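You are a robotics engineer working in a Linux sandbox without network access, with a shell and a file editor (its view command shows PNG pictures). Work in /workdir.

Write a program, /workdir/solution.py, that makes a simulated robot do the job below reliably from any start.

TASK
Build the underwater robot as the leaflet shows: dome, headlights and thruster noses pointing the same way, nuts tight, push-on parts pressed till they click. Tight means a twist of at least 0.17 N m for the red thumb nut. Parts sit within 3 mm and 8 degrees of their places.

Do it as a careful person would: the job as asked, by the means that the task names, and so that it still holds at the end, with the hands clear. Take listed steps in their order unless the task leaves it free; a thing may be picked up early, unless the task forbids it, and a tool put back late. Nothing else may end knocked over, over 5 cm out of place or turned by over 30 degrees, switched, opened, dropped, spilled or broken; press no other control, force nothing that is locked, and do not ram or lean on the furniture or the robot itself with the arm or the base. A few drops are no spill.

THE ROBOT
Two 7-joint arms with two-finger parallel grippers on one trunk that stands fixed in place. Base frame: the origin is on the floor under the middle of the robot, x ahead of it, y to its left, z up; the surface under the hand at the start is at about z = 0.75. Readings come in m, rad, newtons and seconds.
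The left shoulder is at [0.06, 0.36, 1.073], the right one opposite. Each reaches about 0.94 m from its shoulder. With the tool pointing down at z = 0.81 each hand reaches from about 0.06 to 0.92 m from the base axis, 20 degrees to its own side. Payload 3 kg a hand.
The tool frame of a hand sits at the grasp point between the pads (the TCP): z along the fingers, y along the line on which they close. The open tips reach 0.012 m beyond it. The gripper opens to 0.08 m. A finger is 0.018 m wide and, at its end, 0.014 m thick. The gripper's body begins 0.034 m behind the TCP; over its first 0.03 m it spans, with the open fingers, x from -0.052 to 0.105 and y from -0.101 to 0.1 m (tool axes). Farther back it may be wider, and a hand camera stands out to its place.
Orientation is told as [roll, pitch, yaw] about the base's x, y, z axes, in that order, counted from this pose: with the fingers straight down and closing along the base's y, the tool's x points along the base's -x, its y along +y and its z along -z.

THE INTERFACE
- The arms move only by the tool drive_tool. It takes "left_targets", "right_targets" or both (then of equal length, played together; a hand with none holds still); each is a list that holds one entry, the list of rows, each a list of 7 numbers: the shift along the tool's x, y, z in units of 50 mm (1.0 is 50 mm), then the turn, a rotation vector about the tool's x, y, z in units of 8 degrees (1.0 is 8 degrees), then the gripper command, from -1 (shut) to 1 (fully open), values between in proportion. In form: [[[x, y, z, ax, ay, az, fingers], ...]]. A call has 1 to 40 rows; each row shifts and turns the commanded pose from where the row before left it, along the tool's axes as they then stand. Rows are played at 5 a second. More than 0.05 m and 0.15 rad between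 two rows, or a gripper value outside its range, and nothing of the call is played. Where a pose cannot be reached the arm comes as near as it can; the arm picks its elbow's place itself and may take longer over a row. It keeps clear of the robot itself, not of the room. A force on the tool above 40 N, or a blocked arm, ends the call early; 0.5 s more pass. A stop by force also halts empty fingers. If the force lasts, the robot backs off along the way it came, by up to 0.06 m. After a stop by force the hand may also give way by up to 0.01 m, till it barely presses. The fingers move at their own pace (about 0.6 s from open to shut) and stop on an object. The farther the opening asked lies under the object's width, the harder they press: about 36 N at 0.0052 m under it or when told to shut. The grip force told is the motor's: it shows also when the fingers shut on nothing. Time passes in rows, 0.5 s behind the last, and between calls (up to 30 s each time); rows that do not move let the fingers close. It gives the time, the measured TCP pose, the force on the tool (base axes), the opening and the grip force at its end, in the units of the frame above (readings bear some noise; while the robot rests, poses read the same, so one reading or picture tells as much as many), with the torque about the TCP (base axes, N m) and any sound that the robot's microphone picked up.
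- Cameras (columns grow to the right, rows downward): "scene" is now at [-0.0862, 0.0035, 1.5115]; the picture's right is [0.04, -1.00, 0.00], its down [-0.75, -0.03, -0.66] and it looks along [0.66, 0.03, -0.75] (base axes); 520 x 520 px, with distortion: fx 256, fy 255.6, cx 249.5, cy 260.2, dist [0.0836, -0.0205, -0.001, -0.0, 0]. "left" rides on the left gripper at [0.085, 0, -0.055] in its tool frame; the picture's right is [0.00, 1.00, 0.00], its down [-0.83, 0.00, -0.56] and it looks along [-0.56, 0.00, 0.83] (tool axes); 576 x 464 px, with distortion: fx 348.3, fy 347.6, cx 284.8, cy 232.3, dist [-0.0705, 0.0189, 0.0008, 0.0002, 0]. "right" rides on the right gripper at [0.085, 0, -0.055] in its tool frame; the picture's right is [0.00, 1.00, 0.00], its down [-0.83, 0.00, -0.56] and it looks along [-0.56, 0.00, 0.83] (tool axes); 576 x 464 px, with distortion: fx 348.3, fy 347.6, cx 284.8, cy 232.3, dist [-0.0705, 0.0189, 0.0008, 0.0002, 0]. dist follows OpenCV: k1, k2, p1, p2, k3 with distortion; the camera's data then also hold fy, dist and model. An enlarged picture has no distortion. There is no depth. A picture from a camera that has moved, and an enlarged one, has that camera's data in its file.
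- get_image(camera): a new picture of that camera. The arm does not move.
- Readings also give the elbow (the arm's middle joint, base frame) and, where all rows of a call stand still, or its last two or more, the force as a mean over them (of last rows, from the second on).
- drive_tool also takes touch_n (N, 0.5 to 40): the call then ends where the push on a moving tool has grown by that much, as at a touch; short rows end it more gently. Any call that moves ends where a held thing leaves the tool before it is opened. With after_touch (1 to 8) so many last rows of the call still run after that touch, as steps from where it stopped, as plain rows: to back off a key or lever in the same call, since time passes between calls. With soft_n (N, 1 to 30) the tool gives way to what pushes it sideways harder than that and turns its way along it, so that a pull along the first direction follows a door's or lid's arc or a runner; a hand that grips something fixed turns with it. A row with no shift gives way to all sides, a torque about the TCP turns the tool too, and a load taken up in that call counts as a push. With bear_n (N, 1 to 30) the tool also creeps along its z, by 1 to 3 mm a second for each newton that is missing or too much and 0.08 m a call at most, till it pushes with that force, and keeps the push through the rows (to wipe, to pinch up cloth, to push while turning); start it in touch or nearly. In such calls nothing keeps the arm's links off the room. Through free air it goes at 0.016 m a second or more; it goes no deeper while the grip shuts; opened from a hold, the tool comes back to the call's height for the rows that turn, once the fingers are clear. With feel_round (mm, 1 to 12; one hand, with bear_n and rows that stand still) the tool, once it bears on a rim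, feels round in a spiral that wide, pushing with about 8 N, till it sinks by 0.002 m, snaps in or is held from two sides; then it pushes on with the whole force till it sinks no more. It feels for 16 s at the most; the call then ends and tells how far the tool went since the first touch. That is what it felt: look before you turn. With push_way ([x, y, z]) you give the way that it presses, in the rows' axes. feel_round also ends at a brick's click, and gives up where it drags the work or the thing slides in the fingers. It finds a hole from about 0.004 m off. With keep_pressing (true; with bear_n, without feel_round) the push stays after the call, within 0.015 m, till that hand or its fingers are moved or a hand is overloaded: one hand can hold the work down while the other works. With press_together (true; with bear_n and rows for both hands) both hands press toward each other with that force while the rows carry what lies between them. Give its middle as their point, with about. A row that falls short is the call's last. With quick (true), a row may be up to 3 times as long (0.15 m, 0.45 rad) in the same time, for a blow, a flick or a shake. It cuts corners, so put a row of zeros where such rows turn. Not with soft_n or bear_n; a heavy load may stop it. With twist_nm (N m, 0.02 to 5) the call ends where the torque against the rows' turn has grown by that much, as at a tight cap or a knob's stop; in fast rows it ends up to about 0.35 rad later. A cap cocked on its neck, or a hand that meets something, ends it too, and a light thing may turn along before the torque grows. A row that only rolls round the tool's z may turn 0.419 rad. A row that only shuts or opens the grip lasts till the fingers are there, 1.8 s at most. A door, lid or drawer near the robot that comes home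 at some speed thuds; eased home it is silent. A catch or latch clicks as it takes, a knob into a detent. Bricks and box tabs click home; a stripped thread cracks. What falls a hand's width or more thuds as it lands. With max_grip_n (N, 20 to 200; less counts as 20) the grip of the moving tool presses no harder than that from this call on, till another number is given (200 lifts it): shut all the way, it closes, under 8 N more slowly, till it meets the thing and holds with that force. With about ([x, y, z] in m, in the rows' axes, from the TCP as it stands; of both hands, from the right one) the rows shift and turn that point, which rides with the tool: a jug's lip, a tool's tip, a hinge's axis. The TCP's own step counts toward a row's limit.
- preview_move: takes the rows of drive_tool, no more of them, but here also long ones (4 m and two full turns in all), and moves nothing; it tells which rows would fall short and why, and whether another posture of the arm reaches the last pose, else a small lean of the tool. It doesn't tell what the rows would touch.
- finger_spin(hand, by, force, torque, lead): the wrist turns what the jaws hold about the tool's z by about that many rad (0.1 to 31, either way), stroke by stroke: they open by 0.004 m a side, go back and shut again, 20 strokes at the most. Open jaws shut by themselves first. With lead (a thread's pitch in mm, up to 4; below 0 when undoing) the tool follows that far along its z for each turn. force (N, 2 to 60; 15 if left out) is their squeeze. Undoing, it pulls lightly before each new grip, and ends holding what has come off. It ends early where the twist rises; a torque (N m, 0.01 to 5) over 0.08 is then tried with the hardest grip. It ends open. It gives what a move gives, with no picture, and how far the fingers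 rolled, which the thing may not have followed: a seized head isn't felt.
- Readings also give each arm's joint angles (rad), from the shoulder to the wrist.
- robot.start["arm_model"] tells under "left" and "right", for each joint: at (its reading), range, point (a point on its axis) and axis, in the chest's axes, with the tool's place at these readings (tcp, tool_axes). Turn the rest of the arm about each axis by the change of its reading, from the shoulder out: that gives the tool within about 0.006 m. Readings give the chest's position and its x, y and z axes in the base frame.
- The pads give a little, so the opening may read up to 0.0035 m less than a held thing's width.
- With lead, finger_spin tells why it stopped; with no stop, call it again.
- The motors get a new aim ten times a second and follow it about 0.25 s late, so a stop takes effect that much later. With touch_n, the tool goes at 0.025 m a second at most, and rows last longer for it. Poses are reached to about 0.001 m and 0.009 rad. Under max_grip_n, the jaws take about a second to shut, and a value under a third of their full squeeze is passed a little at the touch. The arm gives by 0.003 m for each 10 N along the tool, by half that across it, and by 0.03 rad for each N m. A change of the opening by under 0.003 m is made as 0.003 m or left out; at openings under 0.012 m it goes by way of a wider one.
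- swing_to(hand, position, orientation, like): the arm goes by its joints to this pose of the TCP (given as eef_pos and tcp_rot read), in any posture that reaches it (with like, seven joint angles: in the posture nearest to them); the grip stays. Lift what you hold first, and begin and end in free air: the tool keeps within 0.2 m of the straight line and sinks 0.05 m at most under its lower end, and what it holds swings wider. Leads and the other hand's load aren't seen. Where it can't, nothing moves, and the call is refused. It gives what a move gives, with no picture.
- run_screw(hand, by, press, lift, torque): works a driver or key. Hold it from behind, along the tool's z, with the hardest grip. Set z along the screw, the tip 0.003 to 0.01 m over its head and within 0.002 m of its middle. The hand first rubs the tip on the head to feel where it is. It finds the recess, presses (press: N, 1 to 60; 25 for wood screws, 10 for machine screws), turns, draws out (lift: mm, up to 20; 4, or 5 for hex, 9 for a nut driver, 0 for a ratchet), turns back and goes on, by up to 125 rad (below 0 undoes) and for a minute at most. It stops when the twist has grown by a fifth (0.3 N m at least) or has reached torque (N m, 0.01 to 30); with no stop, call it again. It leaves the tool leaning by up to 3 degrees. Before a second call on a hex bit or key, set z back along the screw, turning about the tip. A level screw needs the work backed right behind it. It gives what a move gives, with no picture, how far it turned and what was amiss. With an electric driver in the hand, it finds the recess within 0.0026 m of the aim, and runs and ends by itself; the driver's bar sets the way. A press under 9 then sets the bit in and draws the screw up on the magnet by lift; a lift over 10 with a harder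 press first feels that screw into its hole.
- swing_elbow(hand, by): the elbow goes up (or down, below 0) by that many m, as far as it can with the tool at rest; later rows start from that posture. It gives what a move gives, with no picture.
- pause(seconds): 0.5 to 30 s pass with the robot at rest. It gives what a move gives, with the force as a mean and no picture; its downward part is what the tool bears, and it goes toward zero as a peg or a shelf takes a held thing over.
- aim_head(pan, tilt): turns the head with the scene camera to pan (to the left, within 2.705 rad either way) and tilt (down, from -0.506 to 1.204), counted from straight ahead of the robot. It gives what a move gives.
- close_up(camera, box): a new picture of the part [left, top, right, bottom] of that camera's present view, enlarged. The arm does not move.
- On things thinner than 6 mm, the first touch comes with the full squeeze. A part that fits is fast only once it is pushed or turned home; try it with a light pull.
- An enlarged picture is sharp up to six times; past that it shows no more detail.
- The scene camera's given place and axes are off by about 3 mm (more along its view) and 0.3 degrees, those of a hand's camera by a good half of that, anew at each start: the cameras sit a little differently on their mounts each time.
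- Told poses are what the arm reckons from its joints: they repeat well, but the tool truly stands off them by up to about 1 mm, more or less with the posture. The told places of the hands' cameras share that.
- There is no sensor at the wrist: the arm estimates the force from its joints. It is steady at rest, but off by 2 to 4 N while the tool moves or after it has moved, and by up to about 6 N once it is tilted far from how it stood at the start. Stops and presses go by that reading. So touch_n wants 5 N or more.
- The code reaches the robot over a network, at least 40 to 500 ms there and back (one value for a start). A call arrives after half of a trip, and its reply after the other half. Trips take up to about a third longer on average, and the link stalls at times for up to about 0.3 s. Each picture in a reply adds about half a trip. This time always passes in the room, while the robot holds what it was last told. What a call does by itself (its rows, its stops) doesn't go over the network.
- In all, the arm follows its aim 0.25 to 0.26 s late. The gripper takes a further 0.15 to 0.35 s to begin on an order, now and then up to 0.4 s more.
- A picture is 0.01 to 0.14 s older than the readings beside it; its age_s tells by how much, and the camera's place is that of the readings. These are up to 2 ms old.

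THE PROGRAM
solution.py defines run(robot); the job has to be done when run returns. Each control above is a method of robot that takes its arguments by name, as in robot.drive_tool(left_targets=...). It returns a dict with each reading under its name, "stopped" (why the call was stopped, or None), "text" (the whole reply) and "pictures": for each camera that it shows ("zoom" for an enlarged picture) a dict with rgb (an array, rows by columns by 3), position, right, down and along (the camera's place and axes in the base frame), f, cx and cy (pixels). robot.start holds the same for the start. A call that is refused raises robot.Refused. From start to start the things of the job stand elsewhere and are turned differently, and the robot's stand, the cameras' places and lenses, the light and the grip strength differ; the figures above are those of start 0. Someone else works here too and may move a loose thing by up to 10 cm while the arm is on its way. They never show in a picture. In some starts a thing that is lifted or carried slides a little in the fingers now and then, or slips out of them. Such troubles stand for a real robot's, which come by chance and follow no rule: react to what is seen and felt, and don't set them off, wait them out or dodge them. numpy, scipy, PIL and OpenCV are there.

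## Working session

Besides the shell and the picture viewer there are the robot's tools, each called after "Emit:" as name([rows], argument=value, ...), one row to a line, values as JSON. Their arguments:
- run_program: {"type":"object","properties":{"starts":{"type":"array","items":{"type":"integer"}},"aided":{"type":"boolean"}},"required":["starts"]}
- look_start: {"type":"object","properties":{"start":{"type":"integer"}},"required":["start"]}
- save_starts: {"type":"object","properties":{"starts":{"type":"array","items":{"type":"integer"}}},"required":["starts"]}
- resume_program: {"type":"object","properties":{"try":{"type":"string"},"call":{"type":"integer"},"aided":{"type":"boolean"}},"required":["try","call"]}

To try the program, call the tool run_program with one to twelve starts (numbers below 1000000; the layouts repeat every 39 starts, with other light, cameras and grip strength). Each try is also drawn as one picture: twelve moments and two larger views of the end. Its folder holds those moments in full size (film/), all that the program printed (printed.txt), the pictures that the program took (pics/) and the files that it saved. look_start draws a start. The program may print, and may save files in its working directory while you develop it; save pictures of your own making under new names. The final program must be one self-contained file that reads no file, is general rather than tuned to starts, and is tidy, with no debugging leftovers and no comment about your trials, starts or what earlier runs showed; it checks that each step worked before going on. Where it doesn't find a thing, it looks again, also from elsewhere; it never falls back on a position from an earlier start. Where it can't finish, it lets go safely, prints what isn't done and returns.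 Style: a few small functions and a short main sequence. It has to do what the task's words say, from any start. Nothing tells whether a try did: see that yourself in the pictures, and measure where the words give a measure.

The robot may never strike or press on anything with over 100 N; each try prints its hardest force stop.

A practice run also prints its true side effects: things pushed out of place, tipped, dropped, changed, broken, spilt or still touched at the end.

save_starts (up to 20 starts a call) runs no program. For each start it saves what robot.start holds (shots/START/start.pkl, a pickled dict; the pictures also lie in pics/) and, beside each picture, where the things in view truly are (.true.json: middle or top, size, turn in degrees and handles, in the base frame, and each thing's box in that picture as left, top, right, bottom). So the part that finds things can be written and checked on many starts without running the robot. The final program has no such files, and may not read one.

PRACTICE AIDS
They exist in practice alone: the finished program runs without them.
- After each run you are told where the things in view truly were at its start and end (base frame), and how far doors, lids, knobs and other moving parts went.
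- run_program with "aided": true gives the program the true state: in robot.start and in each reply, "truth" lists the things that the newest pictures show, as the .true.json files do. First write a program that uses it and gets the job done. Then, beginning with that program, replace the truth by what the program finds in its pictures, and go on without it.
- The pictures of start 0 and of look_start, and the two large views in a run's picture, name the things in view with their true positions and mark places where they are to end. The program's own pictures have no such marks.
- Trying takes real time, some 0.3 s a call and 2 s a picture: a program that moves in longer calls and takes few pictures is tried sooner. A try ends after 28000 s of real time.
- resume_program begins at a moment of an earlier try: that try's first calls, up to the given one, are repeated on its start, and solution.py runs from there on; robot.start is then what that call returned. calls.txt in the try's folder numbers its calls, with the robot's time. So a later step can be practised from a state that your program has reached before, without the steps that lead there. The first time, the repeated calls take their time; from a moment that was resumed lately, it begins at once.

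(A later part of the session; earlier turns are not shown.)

```bash
cd /workdir; cat src/6_steps.py
```

```text
# ---------------------------------------------------------------- taking and putting

FIRM = np.array([0.3 * MM, 0.7 * MM, 0.2 * MM, 1e-6, 1e-6, 0.02])
SLID = np.array([4 * MM, 0.7 * MM, 4 * MM, 1e-6, 0.15, 0.02])


def take(bench, thing, move):
    """Looks at the thing from close by and grips it."""
    arm, grasp = move.arm, move.grasp
    planned = thing.T @ grasp.T
    arm.opening = min(grasp.width + 8 * MM, OPEN)
    travel(bench, arm, backed(planned, HOVER))
    check_loose(bench, arm.look(), thing)
    T = thing.T @ grasp.T
    if apart(T, planned) > 8 * MM or norm(turn_of(inv(T) @ planned)) > 0.15:
        raise Trouble(f"the {thing.kind.name} stands otherwise than it seemed")
    if not (arm.move(backed(T, HOVER - 5 * MM), backed(T, 35 * MM)) and arm.move(T, touch_n=8)):
        raise Trouble(f"the fingers met something beside the {thing.kind.name}")
    arm.grip(0)
    thing.attach(arm)
    if not -4 * MM < arm.gap - grasp.width < 2 * MM:
        let_go(arm, thing)
        thing.forget()
        raise Trouble(f"the {thing.kind.name} was not between the fingers")


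def let_go(arm, thing, base=None):
    thing.attach(base)
    arm.grip(arm.gap + 5 * MM)
    arm.move(backed(arm.aim, 20 * MM), pace=0.2)
    arm.move(backed(arm.aim, HOVER - 20 * MM))


def measure_held(bench, arm, thing, view):
    """Measures how the thing sits in the fingers; it is taken to have slid only where that shows clearly."""
    if arm.gap < 5 * MM:
        raise Trouble(f"the {thing.kind.name} has slipped out")
    (firm, edges), (slid, better) = [fit_edges([view], thing.model, thing.T, bench.others(thing), doubt, arm.T)
                                     for doubt in (FIRM, SLID)]
    thing.T = slid if better.mean() > edges.mean() + 0.06 else firm


def put_down(bench, thing, move, anew):
    """Sets the held thing on the table; `anew` tells that it may not stay as it is put and has to be found again."""
    arm = move.arm
    travel(bench, arm, raised(move.target, 15 * MM) @ inv(thing.seat))
    measure_held(bench, arm, thing, arm.look())
    arm.move(raised(move.target, -1.0 * MM) @ inv(thing.seat), pace=0.05, touch_n=7)
    if apart(thing.T, move.target) > 7 * MM:
        raise Trouble(f"the {thing.kind.name} did not get down to the table")
    thing.T = move.target
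    let_go(arm, thing)
    if anew:
        return thing.forget()
    check_loose(bench, arm.look(), thing)


def move_aside(bench, thing, avoid=(), onward=(), waiting=()):
    """Carries the thing to a free place, or else first a part that hinders that."""
    move = move_to_free_place(bench, thing, ways_to_take(bench, thing, bench.others(thing)), avoid, onward)
    if not move:
        return move_aside(bench, *hindrance(bench, thing, waiting), waiting=[thing, *waiting])
    toppled = lean_of(thing.T) > 0.1
    take(bench, thing, move)
    put_down(bench, thing, move, toppled)


def empty_hands(bench):
    """After a failed try, sets down what a hand still holds, or notes that it has dropped."""
    for arm in bench.arms:
        thing = bench.held(arm)
        if thing and arm.gap < 5 * MM:
            thing.forget()
        elif thing:
            move = move_to_free_place(bench, thing, [Move(0, arm, Grasp(inv(thing.seat), arm.gap, 0), None)])
            if not (move and arm.move(raised(arm.aim, 15 * MM), pace=0.1, touch_n=10)):
                arm.move(raised(arm.aim, -0.15), touch_n=6)
                let_go(arm, thing)
                return thing.forget()
            put_down(bench, thing, move, lean_of(move.target) > 0.1)


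# ---------------------------------------------------------------- the frame

def in_the_way(bench, site):
    """The loose parts that stand on the frame's way to the site, or too close to it to be taken."""
    way = frame_way(bench, site)
    return [thing for thing in bench.loose() if gap_to_frame(thing.cloud[::5], [site]).min() < 0.035
            or gap_to_frame(thing.cloud[::5], way).min() < 0.008]


def within_reach(bench, site, limit=0.79):
    """Whether both hands, fingers down, reach every seat of the frame at this site."""
    seats = apply(site, np.c_[rect(0.16, 0.09), np.zeros(4)])
    return all(bench.stretch(seats, [arm]).max() < limit for arm in bench.arms)


def choose_site(bench, suits):
    """A pose on the table that suits the frame, with the fewest parts to move first."""
    sites = [flat(x, y, TABLE, yaw) for x, y, yaw
             in product(np.arange(0.55, 0.7, 0.01), np.arange(-0.14, 0.25, 0.02), (-1.75, -1.57, -1.4))]
    corners = np.c_[rect(0.22, 0.136), np.zeros(4)]
    sites = [site for site in sites if inland(apply(site, corners), bench.outline).min() > 0.005]
    sites.sort(key=lambda site: len(in_the_way(bench, site)) + 2 * apart(site, bench.the(FRAME).T) + abs(yaw_of(site) + 1.57))
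    for site in filter(suits, sites):
        return site
    raise Trouble("there is no place for the frame from which everything is within reach")


def bring_frame(bench, site):
    frame = bench.the(FRAME)
    others = bench.others(frame)
    move = best_move(ways_to_take(bench, frame, others, upright=True), [site], cloud_of(others))
    if not move:
        raise Trouble("there is no way to move the frame")
    take(bench, frame, move)
    arm, goal = move.arm, site @ inv(frame.seat)
    arm.move(raised(arm.T, 5 * MM), raised(goal, 5 * MM), goal, pace=0.15)
    let_go(arm, frame)
    frame.T = flat(*frame.T[:2, 3], TABLE, yaw_of(frame.T))
    check_loose(bench, arm.look(), frame)


def prepare(bench):
    """Does the next thing that is needed to have the frame within reach; tells whether it is.

    A part so far out that the frame would then bar the way to it is fetched first.
    """
    def ways(thing, *sites):
        return len(ways_to_take(bench, thing, [Thing(FRAME, site) for site in sites]))

    def barred(thing, site, enough=6):
        return bench.stretch(thing.middle) > 0.8 and ways(thing, site) < min(enough, ways(thing))

    here = bench.the(FRAME).T
    site = here if within_reach(bench, here, 0.795) else choose_site(bench, lambda site: within_reach(bench, site))
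    far = next((thing for thing in bench.loose() if barred(thing, site)), None)
    if far and barred(far, here, 1):
        site, far = choose_site(bench, lambda site: not barred(far, site)), None
    bench.kept_free = frame_way(bench, site)
    hindering = [far] if far else in_the_way(bench, site) if site is not here else []
    if hindering:
        move_aside(bench, min(hindering, key=lambda thing: thing.T[0, 3]))
    elif site is not here:
        bring_frame(bench, site)
    return site is here and not far


# ---------------------------------------------------------------- fitting

def refit_frame(bench, view):
    """Measures the frame again, by its deck once that is on."""
    frame = bench.the(FRAME)
    base = bench.the(DECK) if bench.the(DECK).base is frame else frame
    doubt, others = np.array([3 * MM, 3 * MM, 1 * MM, 1e-6, 1e-6, 0.03]), bench.others(base)
    fits = [fit_edges([view], base.model, base.T, others, doubt, reaches=np.r_[wide, REACHES]) for wide in ([], [9 * MM, 6 * MM])]
    T, edges = max(fits, key=lambda fit: fit[1].mean())
    if len(edges) < 50:
        return
    if edges.mean() < 0.45:
        raise Trouble("the frame is not where it was")
    frame.T = T @ inv(base.T) @ frame.T


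def insert(bench, arm, thing, base, T, depth):
    """Lines the held thing up over its seat, which is at T on the base, and lowers it till it touches."""
    def goal(height):
        return raised(base.T @ T, height) @ inv(thing.seat)

    travel(bench, arm, goal(depth + 10 * MM))
    for _ in range(3):
        view = arm.look()
        refit_frame(bench, view)
        measure_held(bench, arm, thing, view)
        if apart(goal(depth + 10 * MM), arm.T) < 2 * MM:
            break
        arm.move(goal(depth + 10 * MM))
    arm.snapped = False
    arm.move(goal(depth + 3 * MM), pace=0.1)
    arm.settle()
    arm.move(goal(-2.5 * MM), pace=0.035, touch_n=8)
    NOTE('insert', thing.kind.name, 'off', (inv(base.T @ T) @ thing.T)[:3, 3] / MM)
    if arm.gap < 5 * MM or apart(thing.T, base.T @ T) > depth + 6 * MM:
        raise Trouble(f"the {thing.kind.name} did not get to its seat")


def is_down(thing, place):
    return thing.T[2, 3] - place[2, 3] < 2.5 * MM


def lay_in(arm, thing, place):
    if not is_down(thing, place):
        arm.press(10, feel_round=3)
        NOTE('felt', (thing.T - place)[:3, 3] / MM)
    if not is_down(thing, place):
        raise Trouble(f"the {thing.kind.name} does not go into its seat")


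def press_home(arm, thing, place):
    for force in (20, 25, 30):
        arm.press(force, **({"feel_round": 3} if force == 25 and not is_down(thing, place) else {}))
        NOTE('pressed', force, (thing.T - place)[:3, 3] / MM, arm.snapped)
        if arm.snapped:
            return
    raise Trouble(f"the {thing.kind.name} does not click in")


def spin(arm, *_):
    """Turns a nut by one stroke of the wrist, which ends with the fingers open; tells whether the twist rose."""
    room = np.clip(arm.heading(arm.T)[1] + WOUND, 0.5, 4.5)
    arm.call("finger_spin", hand=arm.side, by=float(room), force=28, torque=NUT_TORQUE, lead=PITCH / MM)
    arm.opening = 36 * MM
    return "twist" in (arm.stopped or "")


def tighten(bench, nut):
    """Spins a started nut down till it has twice taken the full twist; the hand winds back above the deck's handle."""
    def wound_up(height):
        return flat(*nut.T[:2, 3], nut.T[2, 3] + 20 * MM + height, arm.mid_range(nut.middle) + WOUND) @ DOWN

    arm, was_tight = bench.nearest_hand(nut), False
    arm.opening = 36 * MM
    travel(bench, arm, wound_up(40 * MM))
    refit_frame(bench, arm.look())
    for stroke in range(16):
        if not (arm.move(wound_up(18 * MM)) and arm.move(wound_up(0), touch_n=8)):
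            break
        tight = spin(arm)
        hindered, empty = arm.stopped and not tight, arm.gap < 5 * MM
        arm.move(raised(arm.aim, HOVER if hindered else 18 * MM))
        if empty and stroke == 0:
            nut.forget()
        if hindered:
            break
        if tight and was_tight and sits_right(bench, nut, arm.look()):
            return True
        was_tight |= tight
    raise Trouble("a thumb nut does not get tight")


def sits_right(bench, thing, view):
    refit_frame(bench, view)
    doubt = np.array([2 * MM] * 3 + [0.03] * 3)
    found, edges = fit_edges([view], thing.model, thing.T, bench.others(thing), doubt)
    NOTE('verify', thing.kind.name, (inv(thing.T) @ found)[:3, 3] / MM, np.degrees(turn_of(inv(thing.T) @ found)), edges.mean())
    return edges.mean() > 0.5 and apart(found, thing.T) < 3 * MM and norm(turn_of(inv(found) @ thing.T)) < 0.1


def check_seated(bench, thing):
    """Looks at a part that has been laid in, from where the hand let go of it or else from above."""
    arm = bench.nearest_hand(thing)
    if apart(arm.T, thing.T) > 0.12:
        travel(bench, arm, looking_down(*thing.middle[:2], 0.28, np.pi))
    if not sits_right(bench, thing, arm.look()):
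        thing.forget()
        raise Trouble(f"the {thing.kind.name} does not sit right")
    return True


def install(bench, seat):
    """Does the next thing that is needed to fill the seat; tells whether it is filled."""
    base, moves, upright = bench.the(seat.base), [], seat.fasten is not lay_in
    for thing in bench.fitted():
        if thing.kind is seat.kind and apart(thing.seat, seat.T) < MM:
            return tighten(bench, thing) if thing.kind is NUT else check_seated(bench, thing)
    for thing in bench.loose(seat.kind):
        others = bench.others(thing)
        ways = ways_to_take(bench, thing, others, upright)
        moves.append((best_move(ways, turned(base.T @ seat.T, seat.kind.sides), cloud_of(others)), thing))
    move, thing = min(moves, key=lambda m: m[0].cost if m[0] else 1000 + bench.stretch(m[1].middle))
    if not move:
        fitted = Thing(seat.kind, seat.T, base)
        move_aside(bench, thing, onward=ways_to_take(bench, fitted, bench.others(thing), upright, spare=4 * MM))
        return False
    T = inv(base.T) @ move.target
    take(bench, thing, move)
    insert(bench, move.arm, thing, base, T, seat.depth)
    seat.fasten(move.arm, thing, base.T @ T)
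    let_go(move.arm, thing, base)
    thing.seat = T
    return seat.fasten is press_home


# ---------------------------------------------------------------- the job

Seat = namedtuple("Seat", "kind base T depth fasten")
NUT_TORQUE, PITCH, WOUND = 0.28, 1 * MM, 2.4


def seats(kind, base, xs, ys, z, depth, fasten):
    """Seats in mm on the base part, with how deep a part goes into them and how it is made fast."""
    return [Seat(kind, base, flat(x * MM, y * MM, z * MM), depth * MM, fasten) for x, y in product(xs, ys)]


LEAFLET = [*seats(WEIGHT, FRAME, [22], [45, -45], 14, 9, lay_in),
           *seats(BATTERY, FRAME, [-81], [0], 14, 9, press_home),
           *seats(HEADLIGHT, FRAME, [76], [45, -45], 14, 9, press_home),
           *seats(THRUSTER, FRAME, [-76], [45, -45], 14, 9, press_home),
           *seats(HULL, FRAME, [12.05], [0], 14, 9, lay_in),
           *seats(DECK, FRAME, [0], [0], 76, 13, lay_in),
           *seats(NUT, DECK, [-28], [50, -50], 4, 9, spin),
           *seats(PROPELLER, DECK, [22], [45, -45], 6, 8, press_home),
           *seats(BEACON, DECK, [-80], [0], 4, 11, press_home),
           *seats(GUARD, DECK, [22], [45, -45], 4, 6, press_home),
           *seats(FLOAT, DECK, [80, -80], [44, -44], 4, 11, press_home)]


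def achieve(bench, step, *arguments):
    """Repeats a step till it tells that it is done, seeing to lost and fallen parts on the way."""
    bench.failures, upset = 0, False
    for _ in range(40):
        try:
            empty_hands(bench)
            if upset or bench.missing():
                survey(bench)
            upset = False
            if bench.fallen():
                move_aside(bench, max(bench.fallen(), key=lambda thing: thing.middle[2]))
            elif step(bench, *arguments):
                return
        except Trouble as trouble:
            NOTE('TROUBLE', trouble)
            bench.failures, upset = bench.failures + 1, True
            for thing in bench.fallen():
                thing.forget()
            if bench.failures > 8:
                raise
    raise Trouble("too many tries")


def stand_clear(bench):
    """Lowers what a hand still holds till it rests, lets go of it and takes both arms back."""
    for arm in sorted(bench.arms, key=lambda arm: -apart(arm.T, arm.home)):
        try:
            if bench.held(arm):
                arm.move(raised(arm.aim, -0.15 * (arm.gap > 5 * MM)), touch_n=6)
                let_go(arm, bench.held(arm))
            park(bench, arm)
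        except Trouble as trouble:
            print(f"The {arm.side} arm is not parked: {trouble}")


def run(robot):
    bench, open_seats = Bench(robot), list(LEAFLET)
    try:
        achieve(bench, prepare)
        while open_seats:
            achieve(bench, install, open_seats[0])
            open_seats.pop(0)
    except Trouble as trouble:
        print(f"Giving up: {trouble}. Not fitted:", ", ".join(seat.kind.name for seat in open_seats))
    finally:
        stand_clear(bench)
```

```bash
cd /workdir; cat src/1_shapes.py
```

```text
"""Builds the underwater robot kit in the order of its leaflet.

Every part has a small solid model.  Parts are found by their colours, measured by fitting the
model's edges to the hand cameras' pictures, and moved with grasps that are checked for reach and
clearance.  The frame is first carried to where both arms can work on it with the fingers down.
"""
import re
from collections import namedtuple
from functools import cached_property, lru_cache
from itertools import product

import cv2
import numpy as np
from numpy.linalg import inv, norm
from scipy.spatial import ConvexHull, KDTree
from scipy.spatial.transform import Rotation

MM = 0.001
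TABLE, CELL = 0.75, 0.005
CELLS = np.dstack(np.meshgrid(np.arange(0.4, 1, CELL), np.arange(-0.6, 0.65, CELL), TABLE))
DOWN = np.diag([-1.0, 1.0, -1.0, 1.0])
UNKNOWN, BARE, GREY, DARK, BLUE, GREEN, YELLOW, ORANGE, RED, SHINY, ROTOR = range(11)


class Trouble(Exception):
    """A step did not go as planned; it may be tried again."""


# ---------------------------------------------------------------- poses

def unit(v):
    return v / np.maximum(norm(v, axis=-1, keepdims=True), 1e-12)


def wrap(angle, period=2 * np.pi):
    return (angle + period / 2) % period - period / 2


def pose(place=(0, 0, 0), turn=(0, 0, 0)):
    T = np.eye(4)
    T[:3, :3] = cv2.Rodrigues(np.array(turn, float))[0]
    T[:3, 3] = place
    return T


def flat(x=0, y=0, z=0, yaw=0):
    return pose((x, y, z), (0, 0, yaw))


def apply(T, points):
    return points @ T[:3, :3].T + T[:3, 3]


def turn_of(T):
    return Rotation.from_matrix(T[:3, :3]).as_rotvec()


def yaw_of(T):
    return np.arctan2(T[1, 0] - T[0, 1], T[0, 0] + T[1, 1])


def lean_of(T):
    return np.arccos(np.clip(T[2, 2], -1, 1))


def apart(A, B):
    return norm(A[:3, 3] - B[:3, 3])


def turned(T, sides):
    """The poses that look like T to a part with so many sides."""
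    return [T @ flat(yaw=2 * np.pi * k / (sides or 24)) for k in range(sides or 24)]


# ---------------------------------------------------------------- solid models (drawn in mm)

def circle(r, n=24, phase=0.5):
    a = (np.arange(n) + phase) * 2 * np.pi / n
    return r * np.c_[np.cos(a), np.sin(a)]


def rect(a, b, rounding=0):
    corners = np.array([[1, 1], [-1, 1], [-1, -1], [1, -1]]) * [a / 2 - rounding, b / 2 - rounding]
    return np.repeat(corners, 4, 0) + circle(rounding, 16) if rounding else corners


def loft(colour, sections, at=(0, 0), axis="z", edges="all", placed=np.eye(4)):
    """A convex solid through outlines at heights along z or x; edges tells which of them show."""
    rings = np.array([np.c_[outline + at, np.full(len(outline), h)] for outline, h in sections]) * MM
    return colour, apply(placed, rings if axis == "z" else rings[..., [2, 0, 1]]), edges


def prism(colour, outline, low, high, *where, **how):
    return loft(colour, [(outline, low), (outline, high)], *where, **how)


def lathe(colour, profile, *where, **how):
    return loft(colour, [(circle(r), h) for r, h in profile], *where, **how)


def dome(r, base, height):
    return [(r * np.cos(a), base + height * np.sin(a)) for a in np.linspace(0, 1.4, 5)]


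class Model:
    """Convex solids, kept as their bounding planes and as sample points along their edges."""

    def __init__(self, solids):
        self.solids, self.colours = solids, np.array([colour for colour, _, _ in solids] + [UNKNOWN])
        self.planes, edges, shown = [], [], []
        for _, rings, which in solids:
            ahead = np.roll(rings, -1, 1)
            side = unit(np.cross(ahead[1:] - rings[:-1], rings[1:] - ahead[:-1]))
            cap = np.tile(unit(np.cross(rings[0, 1] - rings[0, 0], rings[0, 2] - rings[0, 1])), (1, rings.shape[1], 1))
            bands = np.vstack([-cap, side, cap])
            normals = bands.reshape(-1, 3)[rings.shape[1] - 1:1 - rings.shape[1]]
            self.planes.append((normals, (rings.reshape(-1, 3) @ normals.T).max(0) - 0.1 * MM))
            around = np.concatenate([rings, ahead, bands[:-1], bands[1:]], -1).reshape(-1, 12)
            along = np.concatenate([rings[:-1], rings[1:], side, np.roll(side, 1, 1)], -1).reshape(-1, 12)
            edges += [along, around[:-rings.shape[1]], around[-rings.shape[1]:]]
            shown += [which == "all"] * (len(along) + len(around) - rings.shape[1]) + [which != "none"] * rings.shape[1]
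        edges = np.vstack(edges)
        corners = np.vstack([edges[:, :3], edges[:, 3:6]])
        self.centre = (corners.min(0) + corners.max(0)) / 2
        self.radius = norm(corners - self.centre, axis=1).max()
        run = edges[:, 3:6] - edges[:, :3]
        counts = np.ceil(norm(run, axis=1) / (1.0 * MM + self.radius / 80)).astype(int)
        edge = np.repeat(np.arange(len(edges)), counts)
        share = np.concatenate([(np.arange(n) + 0.5) / n for n in counts])
        points = edges[edge, :3] + run[edge] * share[:, None]
        self.cloud = points[np.unique(np.round(points / (2.5 * MM)), axis=0, return_index=True)[1]]
        keep = np.array(shown)[edge]
        self.points, edge = points[keep], edge[keep]
        self.tangents, self.faces = unit(run)[edge], edges[edge, 6:].reshape(-1, 2, 3)
        self.sharp = (self.faces[:, 0] * self.faces[:, 1]).sum(1) < 0.8

    def cast(self, eye, rays):
        """For each ray, the multiple of it at which it first meets a solid, and which (-1: none)."""
        first, solid = np.full(len(rays), np.inf), np.full(len(rays), -1)
        near = np.flatnonzero(norm(np.cross(unit(rays), self.centre - eye), axis=1) < self.radius)
        for k, (normals, offsets) in enumerate(self.planes if len(near) else ()):
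            slope = rays[near] @ normals.T + 1e-12
            t = (offsets - normals @ eye) / slope
            enter, leave = np.where(slope < 0, t, 0).max(1), np.where(slope > 0, t, np.inf).min(1)
            hit = (enter < leave) & (enter < first[near])
            first[near[hit]], solid[near[hit]] = enter[hit], k
        return first, solid

    def hides(self, eye, points):
        rays = points - eye
        return self.cast(eye, rays)[0] < 1 - 0.5 * MM / norm(rays, axis=1)

    def outline(self, eye):
        """Indices of the edge points that show from eye."""
        front = (self.faces * (eye - self.points)[:, None]).sum(-1) > 0
        i = np.flatnonzero((front[:, 0] != front[:, 1]) | (front[:, 0] & self.sharp))
        return i[~self.hides(eye, self.points[i])]


def underside(colour, outline):
    """The mouth of a hole in a part's bottom."""
    return prism(colour, outline, -1, 0.1, edges="top", placed=DOWN)


def plate(colour, length, width, low, high):
    """A slab, with unseen ribs that put sample points all over its face."""
    ribs = [prism(colour, rect(length - 4, y), high - 1, high, edges="none") for y in range(14, width, 28)]
    return [prism(colour, rect(length, width), low, high)] + ribs


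def frame_solids():
    solids = plate(DARK, 220, 132, 7.2, 13) + [prism(DARK, rect(216, 128), 0, 7.2, edges="none")]
    sockets = [(GREEN, rect(49.5, 35.5), (-81, 0))] + [(GREY, rect(17.5, 45.3), (x, 0)) for x in (-35.4, 59.5)]
    for s in (1, -1):
        sockets += [(GREY, rect(29.5, 23.5), (-76, s * 45)), (GREY, rect(25.5, 21.5), (76, s * 45)),
                    (GREY, circle(15.85), (22, s * 45))]
        solids += [prism(SHINY, circle(6.5), 13, 76, (-28, s * 50)),
                   lathe(SHINY, [(3, 76), (3, 88), (2, 89)], (-28, s * 50))]
        solids += [prism(SHINY, circle(3.5), 13, 76, (x, s * 61)) for x in (-105, 105)]
    for colour, outline, at in sockets:
        hollow = outline * (1 - 3.5 / abs(outline).max(0))
        solids += [prism(colour, outline, 13, 22, at, edges="top"), prism(DARK, hollow, 21, 22.1, at, edges="none")]
    return solids


def deck_solids():
    solids = [*plate(GREY, 220, 136, 0, 4), prism(DARK, circle(3.9), 4, 15, (-80, 0)),
              loft(DARK, [(rect(70, 14, 2), 4), (rect(70, 14, 2), 32), (rect(67, 11, 2), 34)], edges="none")]
    for s in (1, -1):
        solids += [prism(DARK, circle(19.45), 4, 9.5, (22, s * 45)),
                   prism(SHINY, circle(3.9), 3, 4.1, (-28, s * 50), edges="top")]
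        solids += [prism(DARK, rect(11.8, 11.8), 4, 14.8, (x, s * 44)) for x in (-80, 80)]
    return solids


def hull_solids():
    half = np.array([[19.1, 6.2], [26.1, 15.4], [26.1, 43.7], [14, 56.7]])
    flange = np.vstack([half, half[::-1] * [-1, 1]])
    solids = [prism(BLUE, circle(23.6), -45, 58.1, (0, 30.3), "x"), lathe(DARK, dome(22.6, 58.1, 22.3), (0, 30.3), "x")]
    for x in (-47.6, 47.6):
        solids += [prism(SHINY, flange, x - 5.05, x + 5.05, (0, 0), "x"), prism(SHINY, rect(10.1, 38), 0, 6.2, (x, 0))]
    return solids


def propeller_solids():
    blades = [prism(ORANGE, circle(5.8, 6, 0), -0.5, 0.5, placed=flat(yaw=a) @ pose((0.0106, 0, 0.0047), (0.32, 0, 0)))
              for a in np.radians([0, 120, 240])]
    return [lathe(ORANGE, [(6.15, 0), (6.15, 17.5), (4.65, 19)])] + blades


def guard_solids():
    spokes = [prism(BLUE, rect(40, 2.3), 27, 28.2, edges="top", placed=flat(yaw=a)) for a in np.radians([0, 60, 120])]
    mouths = [prism(SHINY, circle(20), 27, 28.1, edges="top"), underside(SHINY, circle(20))]
    return [prism(BLUE, circle(23.15), 0, 28)] + mouths + spokes


def thruster_solids():
    axis = (0, 31), "x"
    return [prism(BLUE, circle(18), -13, 13, *axis), prism(DARK, rect(22, 16), 0, 14),
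            prism(ROTOR, circle(14.5), -13.1, -12, *axis), prism(SHINY, circle(14.5), 12, 13.1, *axis),
            lathe(DARK, [(5.9, 13), (4.7, 16), (1.5, 20)], *axis)]


def headlight_solids():
    axis = (0, 25), "x"
    return [lathe(DARK, [(8, -12), (11, -9), (11, 9)], *axis), prism(DARK, rect(18, 14), 0, 15.5),
            prism(GREY, circle(12.55), 9, 14.8, *axis), prism(SHINY, circle(10.5), 14.8, 15.1, *axis)]


def battery_solids():
    poles = [prism(SHINY, circle(2.6), 33.8, 35.2, (x, 0)) for x in (-12, 12)]
    return [loft(GREEN, [(rect(42, 28), 0), (rect(42, 28), 31.8), (rect(38, 24), 33.8)])] + poles


def nut_solids():
    return [prism(RED, circle(12.1), 4.6, 14.9), prism(RED, circle(7), 0, 4.6),
            prism(SHINY, circle(3.3), 14, 15, edges="top"), underside(SHINY, circle(3.3))]


def float_solids():
    return [prism(YELLOW, rect(46, 46, 5), 0, 32), underside(DARK, rect(12.5, 12.5))]


def weight_solids():
    return [lathe(SHINY, [(12, 0), (12, 27), (11, 28)]), prism(GREY, circle(11), 27, 28.1, edges="none")]


@lru_cache
def fingers(gap_mm):
    """Both fingers, a little oversize, in the tool's frame."""
    pieces = [[(-1, 16, -8), (-1, 16, 13)], [(11, 28, -36), (11, 28, -22), (6, 17, -7)]]
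    return Model([loft(DARK, [(rect(22, b - a) + [0, s * (gap_mm + a + b) / 2], z) for a, b, z in piece])
                  for s in (1, -1) for piece in pieces])


def pad_edges(gap):
    """Points on the plainest edges of both pads, and the edges' directions, in the tool's frame."""
    lines = np.array([[9, 3, 9.8, 9, 7.3, 9.8], [9, 9.3, 6.8, 9, 9.3, -3.5], [6, 8, -5.5, -5.7, 8, -5.5],
                      [-7.7, 7, -5.5, -7.7, 2, -5.5]]).reshape(-1, 2, 3) * MM + [0, gap / 2, 0]
    start, end = np.vstack([lines, lines * [1, -1, 1]]).transpose(1, 0, 2)
    return np.linspace(start, end, 10).reshape(-1, 3), np.tile(unit(end - start), (10, 1))


class Kind:
    """A kind of part.  It looks the same from `sides` directions about its upright axis (0: round).

    grips lists the ways to hold it, best first, as (point between the pads, width, heading of the
    hand or None for any, angles by which the hand may roll about the part's x) in mm and degrees.
    A fallen part may be held by the `low_grips` as well.
    """

    def __init__(self, name, count, colour, sides, solids, grips, low_grips=()):
        self.name, self.count, self.colour, self.sides, self.model = name, count, colour, sides, Model(solids)
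        self.grips, self.low_grips = list(grips), list(low_grips)


def across(heights, *widths):
    """Grips on a part's upright axis: across y and x with two widths, from any side with one."""
    return [((0, 0, z), w, h) for z in heights for w, h in zip(widths, (0, 90) if widths[1:] else [None])]


FRAME = Kind("frame", 1, DARK, 1, frame_solids(), [((-28, y, 56), 13, None) for y in (-50, 50)])
DECK = Kind("deck", 1, GREY, 1, deck_solids(), [((0, 0, 18), 14, 0), ((0, 0, 21), 70, 90)])
HULL = Kind("pressure hull", 1, BLUE, 1, hull_solids(),
            [((x, 0, 30.3), 47, 0, 0, -15, 15, -25, 25, -33, 33, -36, 36) for x in (-14, 0, 24, -25)],
            [((0, 0, 30.3), 47, 0, -63, 63, -100, 100)])
GUARD = Kind("propeller guard", 2, BLUE, 6, guard_solids(), across([22], 46), across([14, 7], 46))
FLOAT = Kind("float", 4, YELLOW, 4, float_solids(), across([23], 46, 46), across([16, 9], 46, 46))
THRUSTER = Kind("thruster", 2, BLUE, 1, thruster_solids(), [((0, 0, 44), 26, 90), ((0, 0, 28), 36, 0)],
                [((0, y, 31), 26, 90) for y in (-13, 13)] + across([7], 16, 22) + [((0, 0, 31), 36, 0, -20, 20)])
BATTERY = Kind("battery pack", 1, GREEN, 2, battery_solids(), across([25], 28, 42), across([17, 9], 28, 42))
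BEACON = Kind("beacon", 1, RED, 0, [prism(DARK, circle(9), 0, 35), lathe(RED, [(8.75, 35)] + dome(8.75, 39.6, 10.9))],
              across([23], 18), across([32], 18))
NUT = Kind("thumb nut", 2, RED, 0, nut_solids(), across([12], 24), across([10, 7.5], 24))
PROPELLER = Kind("propeller", 2, ORANGE, 3, propeller_solids(), across([14.5], 12),
                 [((-5.3, 0, 4.7), 29, 0), ((2.7, -4.6, 4.7), 29, 120), ((2.7, 4.6, 4.7), 29, 240)])
HEADLIGHT = Kind("headlight", 2, DARK, 1, headlight_solids(), [((-1.5, 0, 24), 22, 0), ((1.5, 0, 25), 27, 90)],
                 across([7], 14, 18))
WEIGHT = Kind("ballast weight", 2, GREY, 0, weight_solids(), across([19], 24), across([14, 9], 24))
KINDS = [FRAME, DECK, HULL, GUARD, FLOAT, THRUSTER, BATTERY, BEACON, NUT, PROPELLER, HEADLIGHT, WEIGHT]


class Thing:
    """One part.  It stands at T; when fitted or held, it rides at `seat` on its `base`.

    A lost part has to be looked for; T then tells where it was last seen, if it ever was.
    """

    def __init__(self, kind, seat=None, base=None):
        self.kind, self.model, self.seat, self.base, self.lost = kind, kind.model, seat, base, seat is None

    @property
    def T(self):
        return self.seat if self.base is None else self.base.T @ self.seat

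    @T.setter
    def T(self, T):
        self.seat = T if self.base is None else inv(self.base.T) @ T

    def attach(self, base):
        T, self.base = self.T, base
        self.T = T

    def forget(self):
        self.attach(None)
        self.lost = True

    @property
    def middle(self):
        return apply(self.T, self.model.centre)

    @property
    def cloud(self):
        return apply(self.T, self.model.cloud)

    @property
    def fallen(self):
        return self.base is None and bool(lean_of(self.T) > 0.17 or self.T[2, 3] > TABLE + 4 * MM)
```

```bash
cd /workdir; cat src/2_vision.py
```

```text
# ---------------------------------------------------------------- seeing

class View:
    """A hand camera's picture with the camera's pose T; paint is the table's tint, if that is known."""

    def __init__(self, picture, mount, tool, gap, paint=None):
        axes = np.c_[picture["right"], picture["down"], picture["along"]]
        self.told = pose(picture["position"], turn_of(axes))
        self.T, self.tool, self.gap, self.fingers = self.told @ mount, tool, gap, fingers(round(gap / MM))
        self.focal = np.array([picture["f"], picture.get("fy", picture["f"])])
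        self.centre = np.array([picture["cx"], picture["cy"]])
        self.lens = np.array(picture.get("dist", np.zeros(5)), float)
        self.image = cv2.GaussianBlur(picture["rgb"].astype(np.float32), (0, 0), 0.8)
        self.size = np.array(self.image.shape[1::-1])
        self.paint = self.table_tint() if paint is None else paint

    @property
    def eye(self):
        return self.T[:3, 3]

    def pixels(self, points):
        P = apply(inv(self.T), points)
        u = np.clip(P[..., :2] / np.maximum(P[..., 2:], MM), -1.3, 1.3)
        r2, p = (u * u).sum(-1, keepdims=True), self.lens[[3, 2]]
        u = u * (1 + self.lens[0] * r2 + self.lens[1] * r2 ** 2 + 2 * (u @ p)[..., None]) + p * r2
        return self.centre + self.focal * u

    def ground(self, pixels, z=TABLE):
        """Where the rays through these pixels come down to the height z."""
        u = cv2.undistortPoints(((pixels - self.centre) / self.focal).reshape(-1, 1, 2), np.eye(3), self.lens)[:, 0]
        rays = np.c_[u, np.ones(len(u))] @ self.T[:3, :3].T
        return self.eye + rays * (z - self.eye[2]) / np.minimum(rays[:, 2:], -0.01)

    def grid(self, step):
        return np.mgrid[:self.size[1]:step, :self.size[0]:step][::-1].transpose(1, 2, 0)

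    def sample(self, image, pixels, mode=cv2.INTER_LINEAR):
        return cv2.remap(image, pixels.astype(np.float32), None, mode)

    def shows(self, points, others=()):
        """Which points are in the picture and hidden neither by the fingers nor by other things."""
        q = self.pixels(points)
        seen = (q > 3).all(1) & (q < self.size - 4).all(1)
        for model, T in [(self.fingers, self.tool)] + [(thing.model, thing.T) for thing in others]:
            seen[seen] = ~model.hides(apply(inv(T), self.eye), apply(inv(T), points[seen]))
        return seen

    def blank(self, image, solids, T, border):
        """Marks the pixels of these solids as UNKNOWN."""
        for _, rings, _ in solids:
            hull = cv2.convexHull(self.pixels(apply(T, rings.reshape(-1, 3))).round().astype(np.int32))
            cv2.fillConvexPoly(image, hull, UNKNOWN)
            cv2.polylines(image, [hull], True, UNKNOWN, border)

    def tints(self):
        """Per pixel the logarithms of red/green, blue/green and brightness."""
        log = np.log(self.image + 6)
        return np.dstack([log[..., 0] - log[..., 1], log[..., 2] - log[..., 1], log.max(-1)])

    def table_tint(self):
        grid = np.array(list(product(np.arange(0.56, 0.9, 0.01), np.arange(-0.45, 0.55, 0.01), [TABLE])))
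        table = self.sample(self.tints(), self.pixels(grid[self.shows(grid)])[None])[0]
        for _ in range(2):
            table = table[norm((table - np.median(table, 0)) * [1, 1, 0.2], axis=1).argsort()[:len(table) * 3 // 4]]
        return np.median(table, 0)

    @cached_property
    def colours(self):
        red, blue, light = (self.tints() - self.paint).transpose(2, 0, 1)
        tests = [(BLUE, (blue > 0.33) & (red < -0.2)), (GREEN, (red < -0.33) & (blue < 0.05)),
                 (RED, (red > 0.33) & (blue > -0.1)), (ORANGE, red > 0.27), (YELLOW, blue < -0.45),
                 (DARK, light < -0.62), (GREY, blue - red > 0.095)]
        colours = np.select([test for _, test in tests], [colour for colour, _ in tests], BARE).astype(np.uint8)
        self.blank(colours, self.fingers.solids, self.tool, 5)
        return colours


def edge_offsets(view, points, tangents, reach):
    """Looks across each model edge, up to `reach` to both sides, for the edge in the picture.

    Returns how far off each point is (m), in which direction, and how clear the edge is (0 to 1).
    """
    q = view.pixels(points)
    along = unit(view.pixels(points + 0.1 * MM * tangents) - q)
    across = along[:, ::-1] * [1, -1]
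    P = apply(inv(view.T), points)
    scale = P[:, 2] / view.focal[0]
    width = max(2.0, reach / np.median(scale))
    steps = np.arange(-2 * np.ceil(width) - 2, 2 * np.ceil(width) + 3) / 2
    lines = q[:, None] + across[:, None] * steps[:, None]
    profile = np.sqrt(sum(view.sample(view.image, lines + k * along[:, None]) for k in (-1.5, 0, 1.5)) / 3 + 10)
    slope = norm(profile[:, 2:] - profile[:, :-2], axis=-1)
    before, here, after, steps = slope[:, :-2], slope[:, 1:-1], slope[:, 2:], steps[2:-2]
    peaks = np.where((here >= before) & (here > after), here, 0)
    best = np.arange(len(q)), (np.sqrt(peaks) * np.exp(-0.8 * (steps / width) ** 2)).argmax(1)
    shift = (before - after)[best] / np.minimum((before - 2 * here + after)[best], -1e-6)
    normals = np.c_[across, -(across * P[:, :2]).sum(1) / P[:, 2]] @ view.T[:3, :3].T
    return -(steps[best[1]] + np.clip(shift, -1, 1) / 4) * scale, normals, np.clip(peaks[best] / 0.25, 0, 1) ** 2


def solve(jacobian, misses, weights, softness, now, doubt):
    """One robust least-squares step for parameters that are `now` off their prior, known to `doubt`."""
    step = np.zeros(len(now))
    for _ in range(5):
        w = weights / (1 + ((misses + jacobian @ step) / softness) ** 2) ** 2 / (0.8 * MM) ** 2
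        step = -np.linalg.solve(jacobian.T * w @ jacobian + np.diag(doubt ** -2.0),
                                jacobian.T @ (w * misses) + now / doubt ** 2)
    return step


def motion_rows(frame, points, normals):
    """How the points move along their normals with a small shift and turn of this frame."""
    normals = normals @ frame[:3, :3]
    return np.c_[normals, np.cross(apply(inv(frame), points), normals)]


STANDING = np.array([20 * MM, 20 * MM, 1e-6, 1e-6, 1e-6, 0.3])
TUMBLED = np.array([8 * MM, 8 * MM, 8 * MM, 0.3, 0.3, 0.3])
VIEW_SLACK = 0.5 * MM
REACHES = np.array([4, 3, 2, 1.5, 1, 0.7, 0.5]) * MM


def fit_edges(views, model, T, others=(), doubt=STANDING, axes=None, reaches=REACHES):
    """Moves a model from T, as far as `doubt` allows in `axes`, till its edges lie on the pictures'.

    Of several views each may be a little off, as the arm's readings are.
    Returns the pose, and for each edge point how far the pictures confirm it (0 to 1).
    """
    axes = pose(apply(T, model.centre)) if axes is None else axes
    doubt = np.r_[doubt, np.full(3 * len(views), VIEW_SLACK if len(views) > 1 else 1e-6)]
    local, x, shown = inv(axes) @ T, np.zeros(len(doubt)), {}
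    pixel = norm(apply(T, model.centre) - views[0].eye) / views[0].focal[0]
    for k, reach in enumerate(reaches):
        moved, found = axes @ pose(x[:3], x[3:6]), []
        for view, offset, own in zip(views, x[6:].reshape(-1, 3), np.eye(len(views))):
            seen = pose(offset) @ moved @ local
            if k % 3 == 0:
                i = model.outline(apply(inv(seen), view.eye))
                shown[view] = i[view.shows(apply(seen, model.points[i]), others)]
            if len(i := shown[view]) >= 20:
                points = apply(seen, model.points[i])
                misses, normals, clear = edge_offsets(view, points, model.tangents[i] @ seen[:3, :3].T, reach)
                rows = motion_rows(pose(moved[:3, 3], turn_of(axes)), points, normals)
                found.append((np.c_[rows, np.kron(own, normals)], misses, clear))
        if not found:
            return T, np.zeros(1)
        rows, misses, clear = map(np.concatenate, zip(*found))
        x += solve(rows, misses, clear, max(0.5 * reach, 0.7 * pixel), x, doubt)
    return axes @ pose(x[:3], x[3:6]) @ local, clear * (abs(misses) < 0.2 * MM + pixel)


def fit_mount(views):
    """The error of a hand camera's told pose, from where the hand's own pads show in its pictures."""
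    x, doubt = np.zeros(6), np.array([1.2 * MM, 1.2 * MM, 2 * MM, 0.003, 0.003, 0.003])
    for reach in np.r_[6 * MM, 5 * MM, REACHES]:
        found = []
        for view in views:
            view.T = view.told @ pose(x[:3], x[3:])
            points, tangents = pad_edges(view.gap)
            points = apply(view.tool, points)
            misses, normals, clear = edge_offsets(view, points, tangents @ view.tool[:3, :3].T, reach)
            found.append((-motion_rows(view.T, points, normals), misses, clear))
        rows, misses, clear = map(np.concatenate, zip(*found))
        x += solve(rows, misses, 4 * clear, 0.5 * reach, x, doubt)
    NOTE('mount', x / MM, np.mean(clear * (abs(misses) < 0.3 * MM)))
    if np.mean(clear * (abs(misses) < 0.3 * MM)) < 0.6:
        raise Trouble("the finger pads do not show well")
    return pose(x[:3], x[3:])


def agreement():
    """Reward for seeing a colour (column) where a model has a colour (row)."""
    table = 2 * np.eye(11) - 1
    for a, b in [(DARK, GREY), (BLUE, DARK), (GREEN, DARK), (RED, ORANGE), (RED, DARK)]:
        table[a, b] = table[b, a] = -0.2
    table[SHINY] = table[:, UNKNOWN] = 0
    table[ROTOR] = np.isin(range(11), (ORANGE, RED))
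    return table


AGREEMENT = agreement()


def match_colours(view, colours, kind, T, anchors=None, least=0.7):
    """Scores (up to 1) a part at T against the colours, or shifted so that it covers each anchor.

    The score drops when under `least` of the part shows.  Returns the best score and its pose.
    """
    model, n = kind.model, 40 if kind.model.radius > 0.1 else 22
    eye, middle = apply(inv(T), view.eye), apply(T, model.centre)
    u = unit(np.cross(model.centre - eye, [0.6, 0.8, 0]))
    grid = np.linspace(-1.2, 1.2, n) * model.radius
    spots = (model.centre + grid[:, None, None] * u + grid[:, None] * unit(np.cross(model.centre - eye, u))).reshape(-1, 3)
    first, solids = model.cast(eye, spots - eye)
    labels = model.colours[solids]
    if kind is WEIGHT and T[2, 2] < 0.5:  # of polished metal, only what faces up looks grey
        heights = (eye + (spots - eye) * np.minimum(first, 2)[:, None] - model.centre) @ T[2, :3]
        labels = np.where(heights > 6 * MM, GREY, SHINY)
    used = cv2.dilate((solids >= 0).reshape(n, n).astype(np.uint8), np.ones((5, 5))).ravel() > 0
    solids, labels, q = solids[used], labels[used], view.pixels(apply(T, spots[used]))
    rewards = AGREEMENT[labels]
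    rewards[solids < 0] = 0.3 * (np.arange(11) == BARE) - 1.0 * (np.arange(11) == kind.colour)
    rewards /= np.sqrt(np.bincount(solids + 1)[solids + 1])[:, None]
    main = q[labels == kind.colour] if (labels == kind.colour).any() else q
    shifts = np.zeros((1, 2)) if anchors is None else anchors - main.mean(0)
    seen = view.sample(colours, q + shifts[:, None], cv2.INTER_NEAREST)
    full = rewards.max(1)
    scores = rewards[np.arange(len(q)), seen].sum(1) / np.maximum((seen != UNKNOWN) @ full, least * full.sum())
    best = scores.argmax()
    return scores[best], pose(view.ground(view.pixels(middle) + shifts[best], middle[2])[0] - middle) @ T


def match_all(views, maps, kind, T, least=0.7):
    return np.mean([match_colours(view, colours, kind, T, least=least)[0] for view, colours in zip(views, maps)])


def search(view, colours, kind, near):
    """Likely poses of an upright part of this kind at places that pass the test `near`."""
    size, centre, found = kind.model.radius, kind.model.centre, []
    mask = cv2.morphologyEx((colours == kind.colour).astype(np.uint8), cv2.MORPH_OPEN, np.ones((3, 3)))
    count, blobs, stats, middles = cv2.connectedComponentsWithStats(cv2.dilate(mask, np.ones((5, 5))))
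    yaws = np.arange(0, 2 * np.pi / kind.sides, 0.13 if size > 0.1 else 0.26) if kind.sides else [0]
    for blob in range(1, count):
        at = view.ground(middles[blob], TABLE + centre[2])[0]
        span = size * view.focal[0] / norm(at - view.eye)
        if not near(at) or stats[blob, cv2.CC_STAT_AREA] < 0.3 * span ** 2:
            continue
        step = int(np.clip(span / 7, 1, 6))
        x, y, w, h = stats[blob, :4]
        filled = cv2.dilate((blobs[y:y + h, x:x + w] == blob).astype(np.uint8), np.ones((int(span) // 2 + 1,) * 2))
        anchors = np.argwhere(filled[::step, ::step])[:, ::-1] * step + [x, y]
        anchors = anchors[norm(anchors - middles[blob], axis=1).argsort()[:900 if max(w, h) > 2 * span else 150]]
        tries = [match_colours(view, colours, kind, flat(*at, yaw) @ pose(-centre), anchors) for yaw in yaws]
        found += sorted(tries, key=lambda t: -t[0])[:3]
    return [T for score, T in sorted(found, key=lambda t: -t[0])[:6] if score > 0.25]


def colours_without(view, things):
    colours = view.colours.copy()
    for thing in things:
        view.blank(colours, thing.model.solids, thing.T, 3)
    return colours


Fit = namedtuple("Fit", "score edges T")


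def measure(views, kind, T, others, least=0.7):
    """Fits a part that rests at about T: how well it matches in all, the share of its edges that show, its pose."""
    maps, reaches = [colours_without(view, others) for view in views], np.r_[kind.model.radius / 12, REACHES]
    fits, doubt = [], STANDING * [1, 1, 1, 1, 1, 1 if kind.sides or T[2, 2] < 0.99 else 1e-6]
    for turn in (0, 20, 40) if kind is GUARD else (0,):
        fitted, edges = fit_edges(views, kind.model, T @ flat(yaw=np.radians(turn)), others, doubt, reaches=reaches)
        match = match_all(views, maps, kind, fitted, least)
        fitted = min(turned(fitted, kind.sides or 1), key=lambda alike: norm(turn_of(inv(T) @ alike)))
        fits.append(Fit(0.7 * match + 0.3 * edges.mean(), edges.mean(), fitted))
    return max(fits, key=lambda fit: fit.score)


def detect(views, kind, others):
    """The pose of the best-fitting upright part of this kind that is none of the others, or None."""
    fits = [Fit(0.55, 0, None)]
    for view in views:
        def near(at):
            distances = [norm(other.eye - at) for other in views if other.shows(at[None])[0]]
            return norm(view.eye - at) < min(distances, default=0) + 0.03 and 0.5 < at[0] < 1 and abs(at[1]) < 0.6

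        fits += [measure([view], kind, T, others) for T in search(view, colours_without(view, others), kind, near)]
    return max(fits, key=lambda fit: fit.score).T


def table_outline(views):
    """The outline of the bare table top that the views show, as the equations of its sides."""
    bare = sum(view.sample(view.colours, view.pixels(CELLS), cv2.INTER_NEAREST) == BARE for view in views) > 0
    _, blobs, stats, _ = cv2.connectedComponentsWithStats(cv2.erode(bare.astype(np.uint8), np.ones((5, 5))))
    return ConvexHull(CELLS[blobs == 1 + stats[1:, cv2.CC_STAT_AREA].argmax(), :2]).equations


def inland(points, outline):
    """How far inside the table's outline the points lie."""
    return -(points[:, :2] @ outline[:, :2].T + outline[:, 2]).max(1)


# ---------------------------------------------------------------- parts that lie anyhow

def strays(view, colour, things):
    """Marks the pixels of this colour that none of the things accounts for."""
    mask = (view.colours == colour).astype(np.uint8)
    for thing in things:
        alike = [solid for solid in thing.model.solids
                 if colour == DARK or solid[0] != DARK and AGREEMENT[solid[0], colour] > -1]
        view.blank(mask, alike, thing.T, 4)
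    return mask


def likely_spots(views, kind, others, outline, near, doubt):
    """Points about `doubt` from `near` where stray patches of a kind's colour meet, the likeliest first."""
    spots, votes = np.vstack([CELLS + [0, 0, z] for z in np.arange(0.008, 0.13, 0.008)]), []
    for view in views:
        ground = view.ground(view.grid(1))
        in_front = (inland(ground, outline) > -0.01) & (ground[:, 0] < 0.93)
        mask = strays(view, kind.colour, others) * in_front.reshape(view.size[::-1])
        blur = 0.4 * kind.model.radius * view.focal[0] / norm(near - view.eye)
        votes.append(view.sample(cv2.GaussianBlur(mask.astype(np.float32), (0, 0), blur), view.pixels(spots)))
    votes = (0.3 * sum(votes) + np.sort(votes, 0)[-2]) / (1 + (norm((spots - near)[..., :2], axis=2) / doubt) ** 2 + 2 * (spots[..., 2] - TABLE))
    for _ in range(3):
        spot = spots.reshape(-1, 3)[votes.argmax()]
        NOTE('spot', spot / MM, votes.max())
        if votes.max() < 0.02:
            return
        yield spot
        votes[norm((spots - spot)[..., :2], axis=2) < 0.04] = 0


def colours_at(view, kind, others, height):
    """The view's colours without what may hide a part at this height, or be taken for it."""
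    pixels = view.grid(4) + 1.5
    seen = view.shows(view.ground(pixels, height), others).reshape(pixels.shape[:2]).astype(np.uint8)
    seen = cv2.resize(seen, view.size.tolist(), interpolation=cv2.INTER_NEAREST)
    return view.colours * seen * ((view.colours != kind.colour) | strays(view, kind.colour, others))


def attitudes(kind):
    """Turns about a part's middle that cover all the ways in which it can lie."""
    step, sector = np.pi / (24 if kind is DECK else 8), 2 * np.pi / (kind.sides or 99)
    for lean in np.array({DECK: [0, 1], WEIGHT: [0, 3, 4]}.get(kind, range(9))) * step:
        spins = np.linspace(0, sector, int(np.ceil(sector / step * np.sin(lean) - 1e-6)) or 1, endpoint=False)
        for spin, yaw in product(spins, np.arange(0, (2 * np.pi if np.sin(lean) > 0.01 else sector) - 0.01, step)):
            yield flat(yaw=yaw) @ pose(turn=(lean, 0, 0)) @ flat(yaw=spin) @ pose(-kind.model.centre)


def line_up(views, maps, kind, T):
    """Shifts a part from T to where its colours match best in all the views together."""
    middle = apply(T, kind.model.centre)
    rows, ends = [0.001 * np.eye(3)], [0.001 * middle]
    window = np.mgrid[-7:8, -7:8].reshape(2, -1).T / 7 * (10 * MM + kind.model.radius / 3)
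    for view, colours in zip(views, maps):
        anchors = view.pixels(middle) + window * view.focal / norm(middle - view.eye)
        ray = unit(apply(match_colours(view, colours, kind, T, anchors)[1], kind.model.centre) - view.eye)
        rows.append(np.eye(3) - np.outer(ray, ray))
        ends.append(rows[-1] @ view.eye)
    T = pose(np.linalg.solve(sum(rows), sum(ends)) - middle) @ T
    return match_all(views, maps, kind, T), T


def identify(views, kind, spot, others):
    """The pose of a part that lies anyhow near the spot, or None if it is not there."""
    maps, fits = [colours_at(view, kind, others, spot[2]) for view in views], []
    guesses = sorted((line_up(views, maps, kind, pose(spot) @ turn) for turn in attitudes(kind)), key=lambda t: -t[0])
    for _, T in guesses[:40]:
        T, edges = fit_edges(views, kind.model, T, others, TUMBLED, reaches=np.r_[kind.model.radius / 8, 5 * MM, REACHES])
        fits.append((match_all(views, maps, kind, T), (2 * edges - 1).sum(), edges.mean(), T))
    most = max(max(fit[1] for fit in fits), 1)
    match, _, edges, T = max(fits, key=lambda fit: fit[0] + fit[1] / most)
    NOTE('identified', kind.name, T[:3, 3] / MM, 'lean', np.degrees(lean_of(T)), 'match', match, 'edges', edges)
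    if edges < 0.6 or match < 0.4:
        return None
    height = apply(T, kind.model.cloud)[:, 2].min() - TABLE
    T = flat(z=-height) @ T if height < 4 * MM else T
    return T if Thing(kind, T).fallen else flat(*T[:2, 3], TABLE, yaw_of(T))
```

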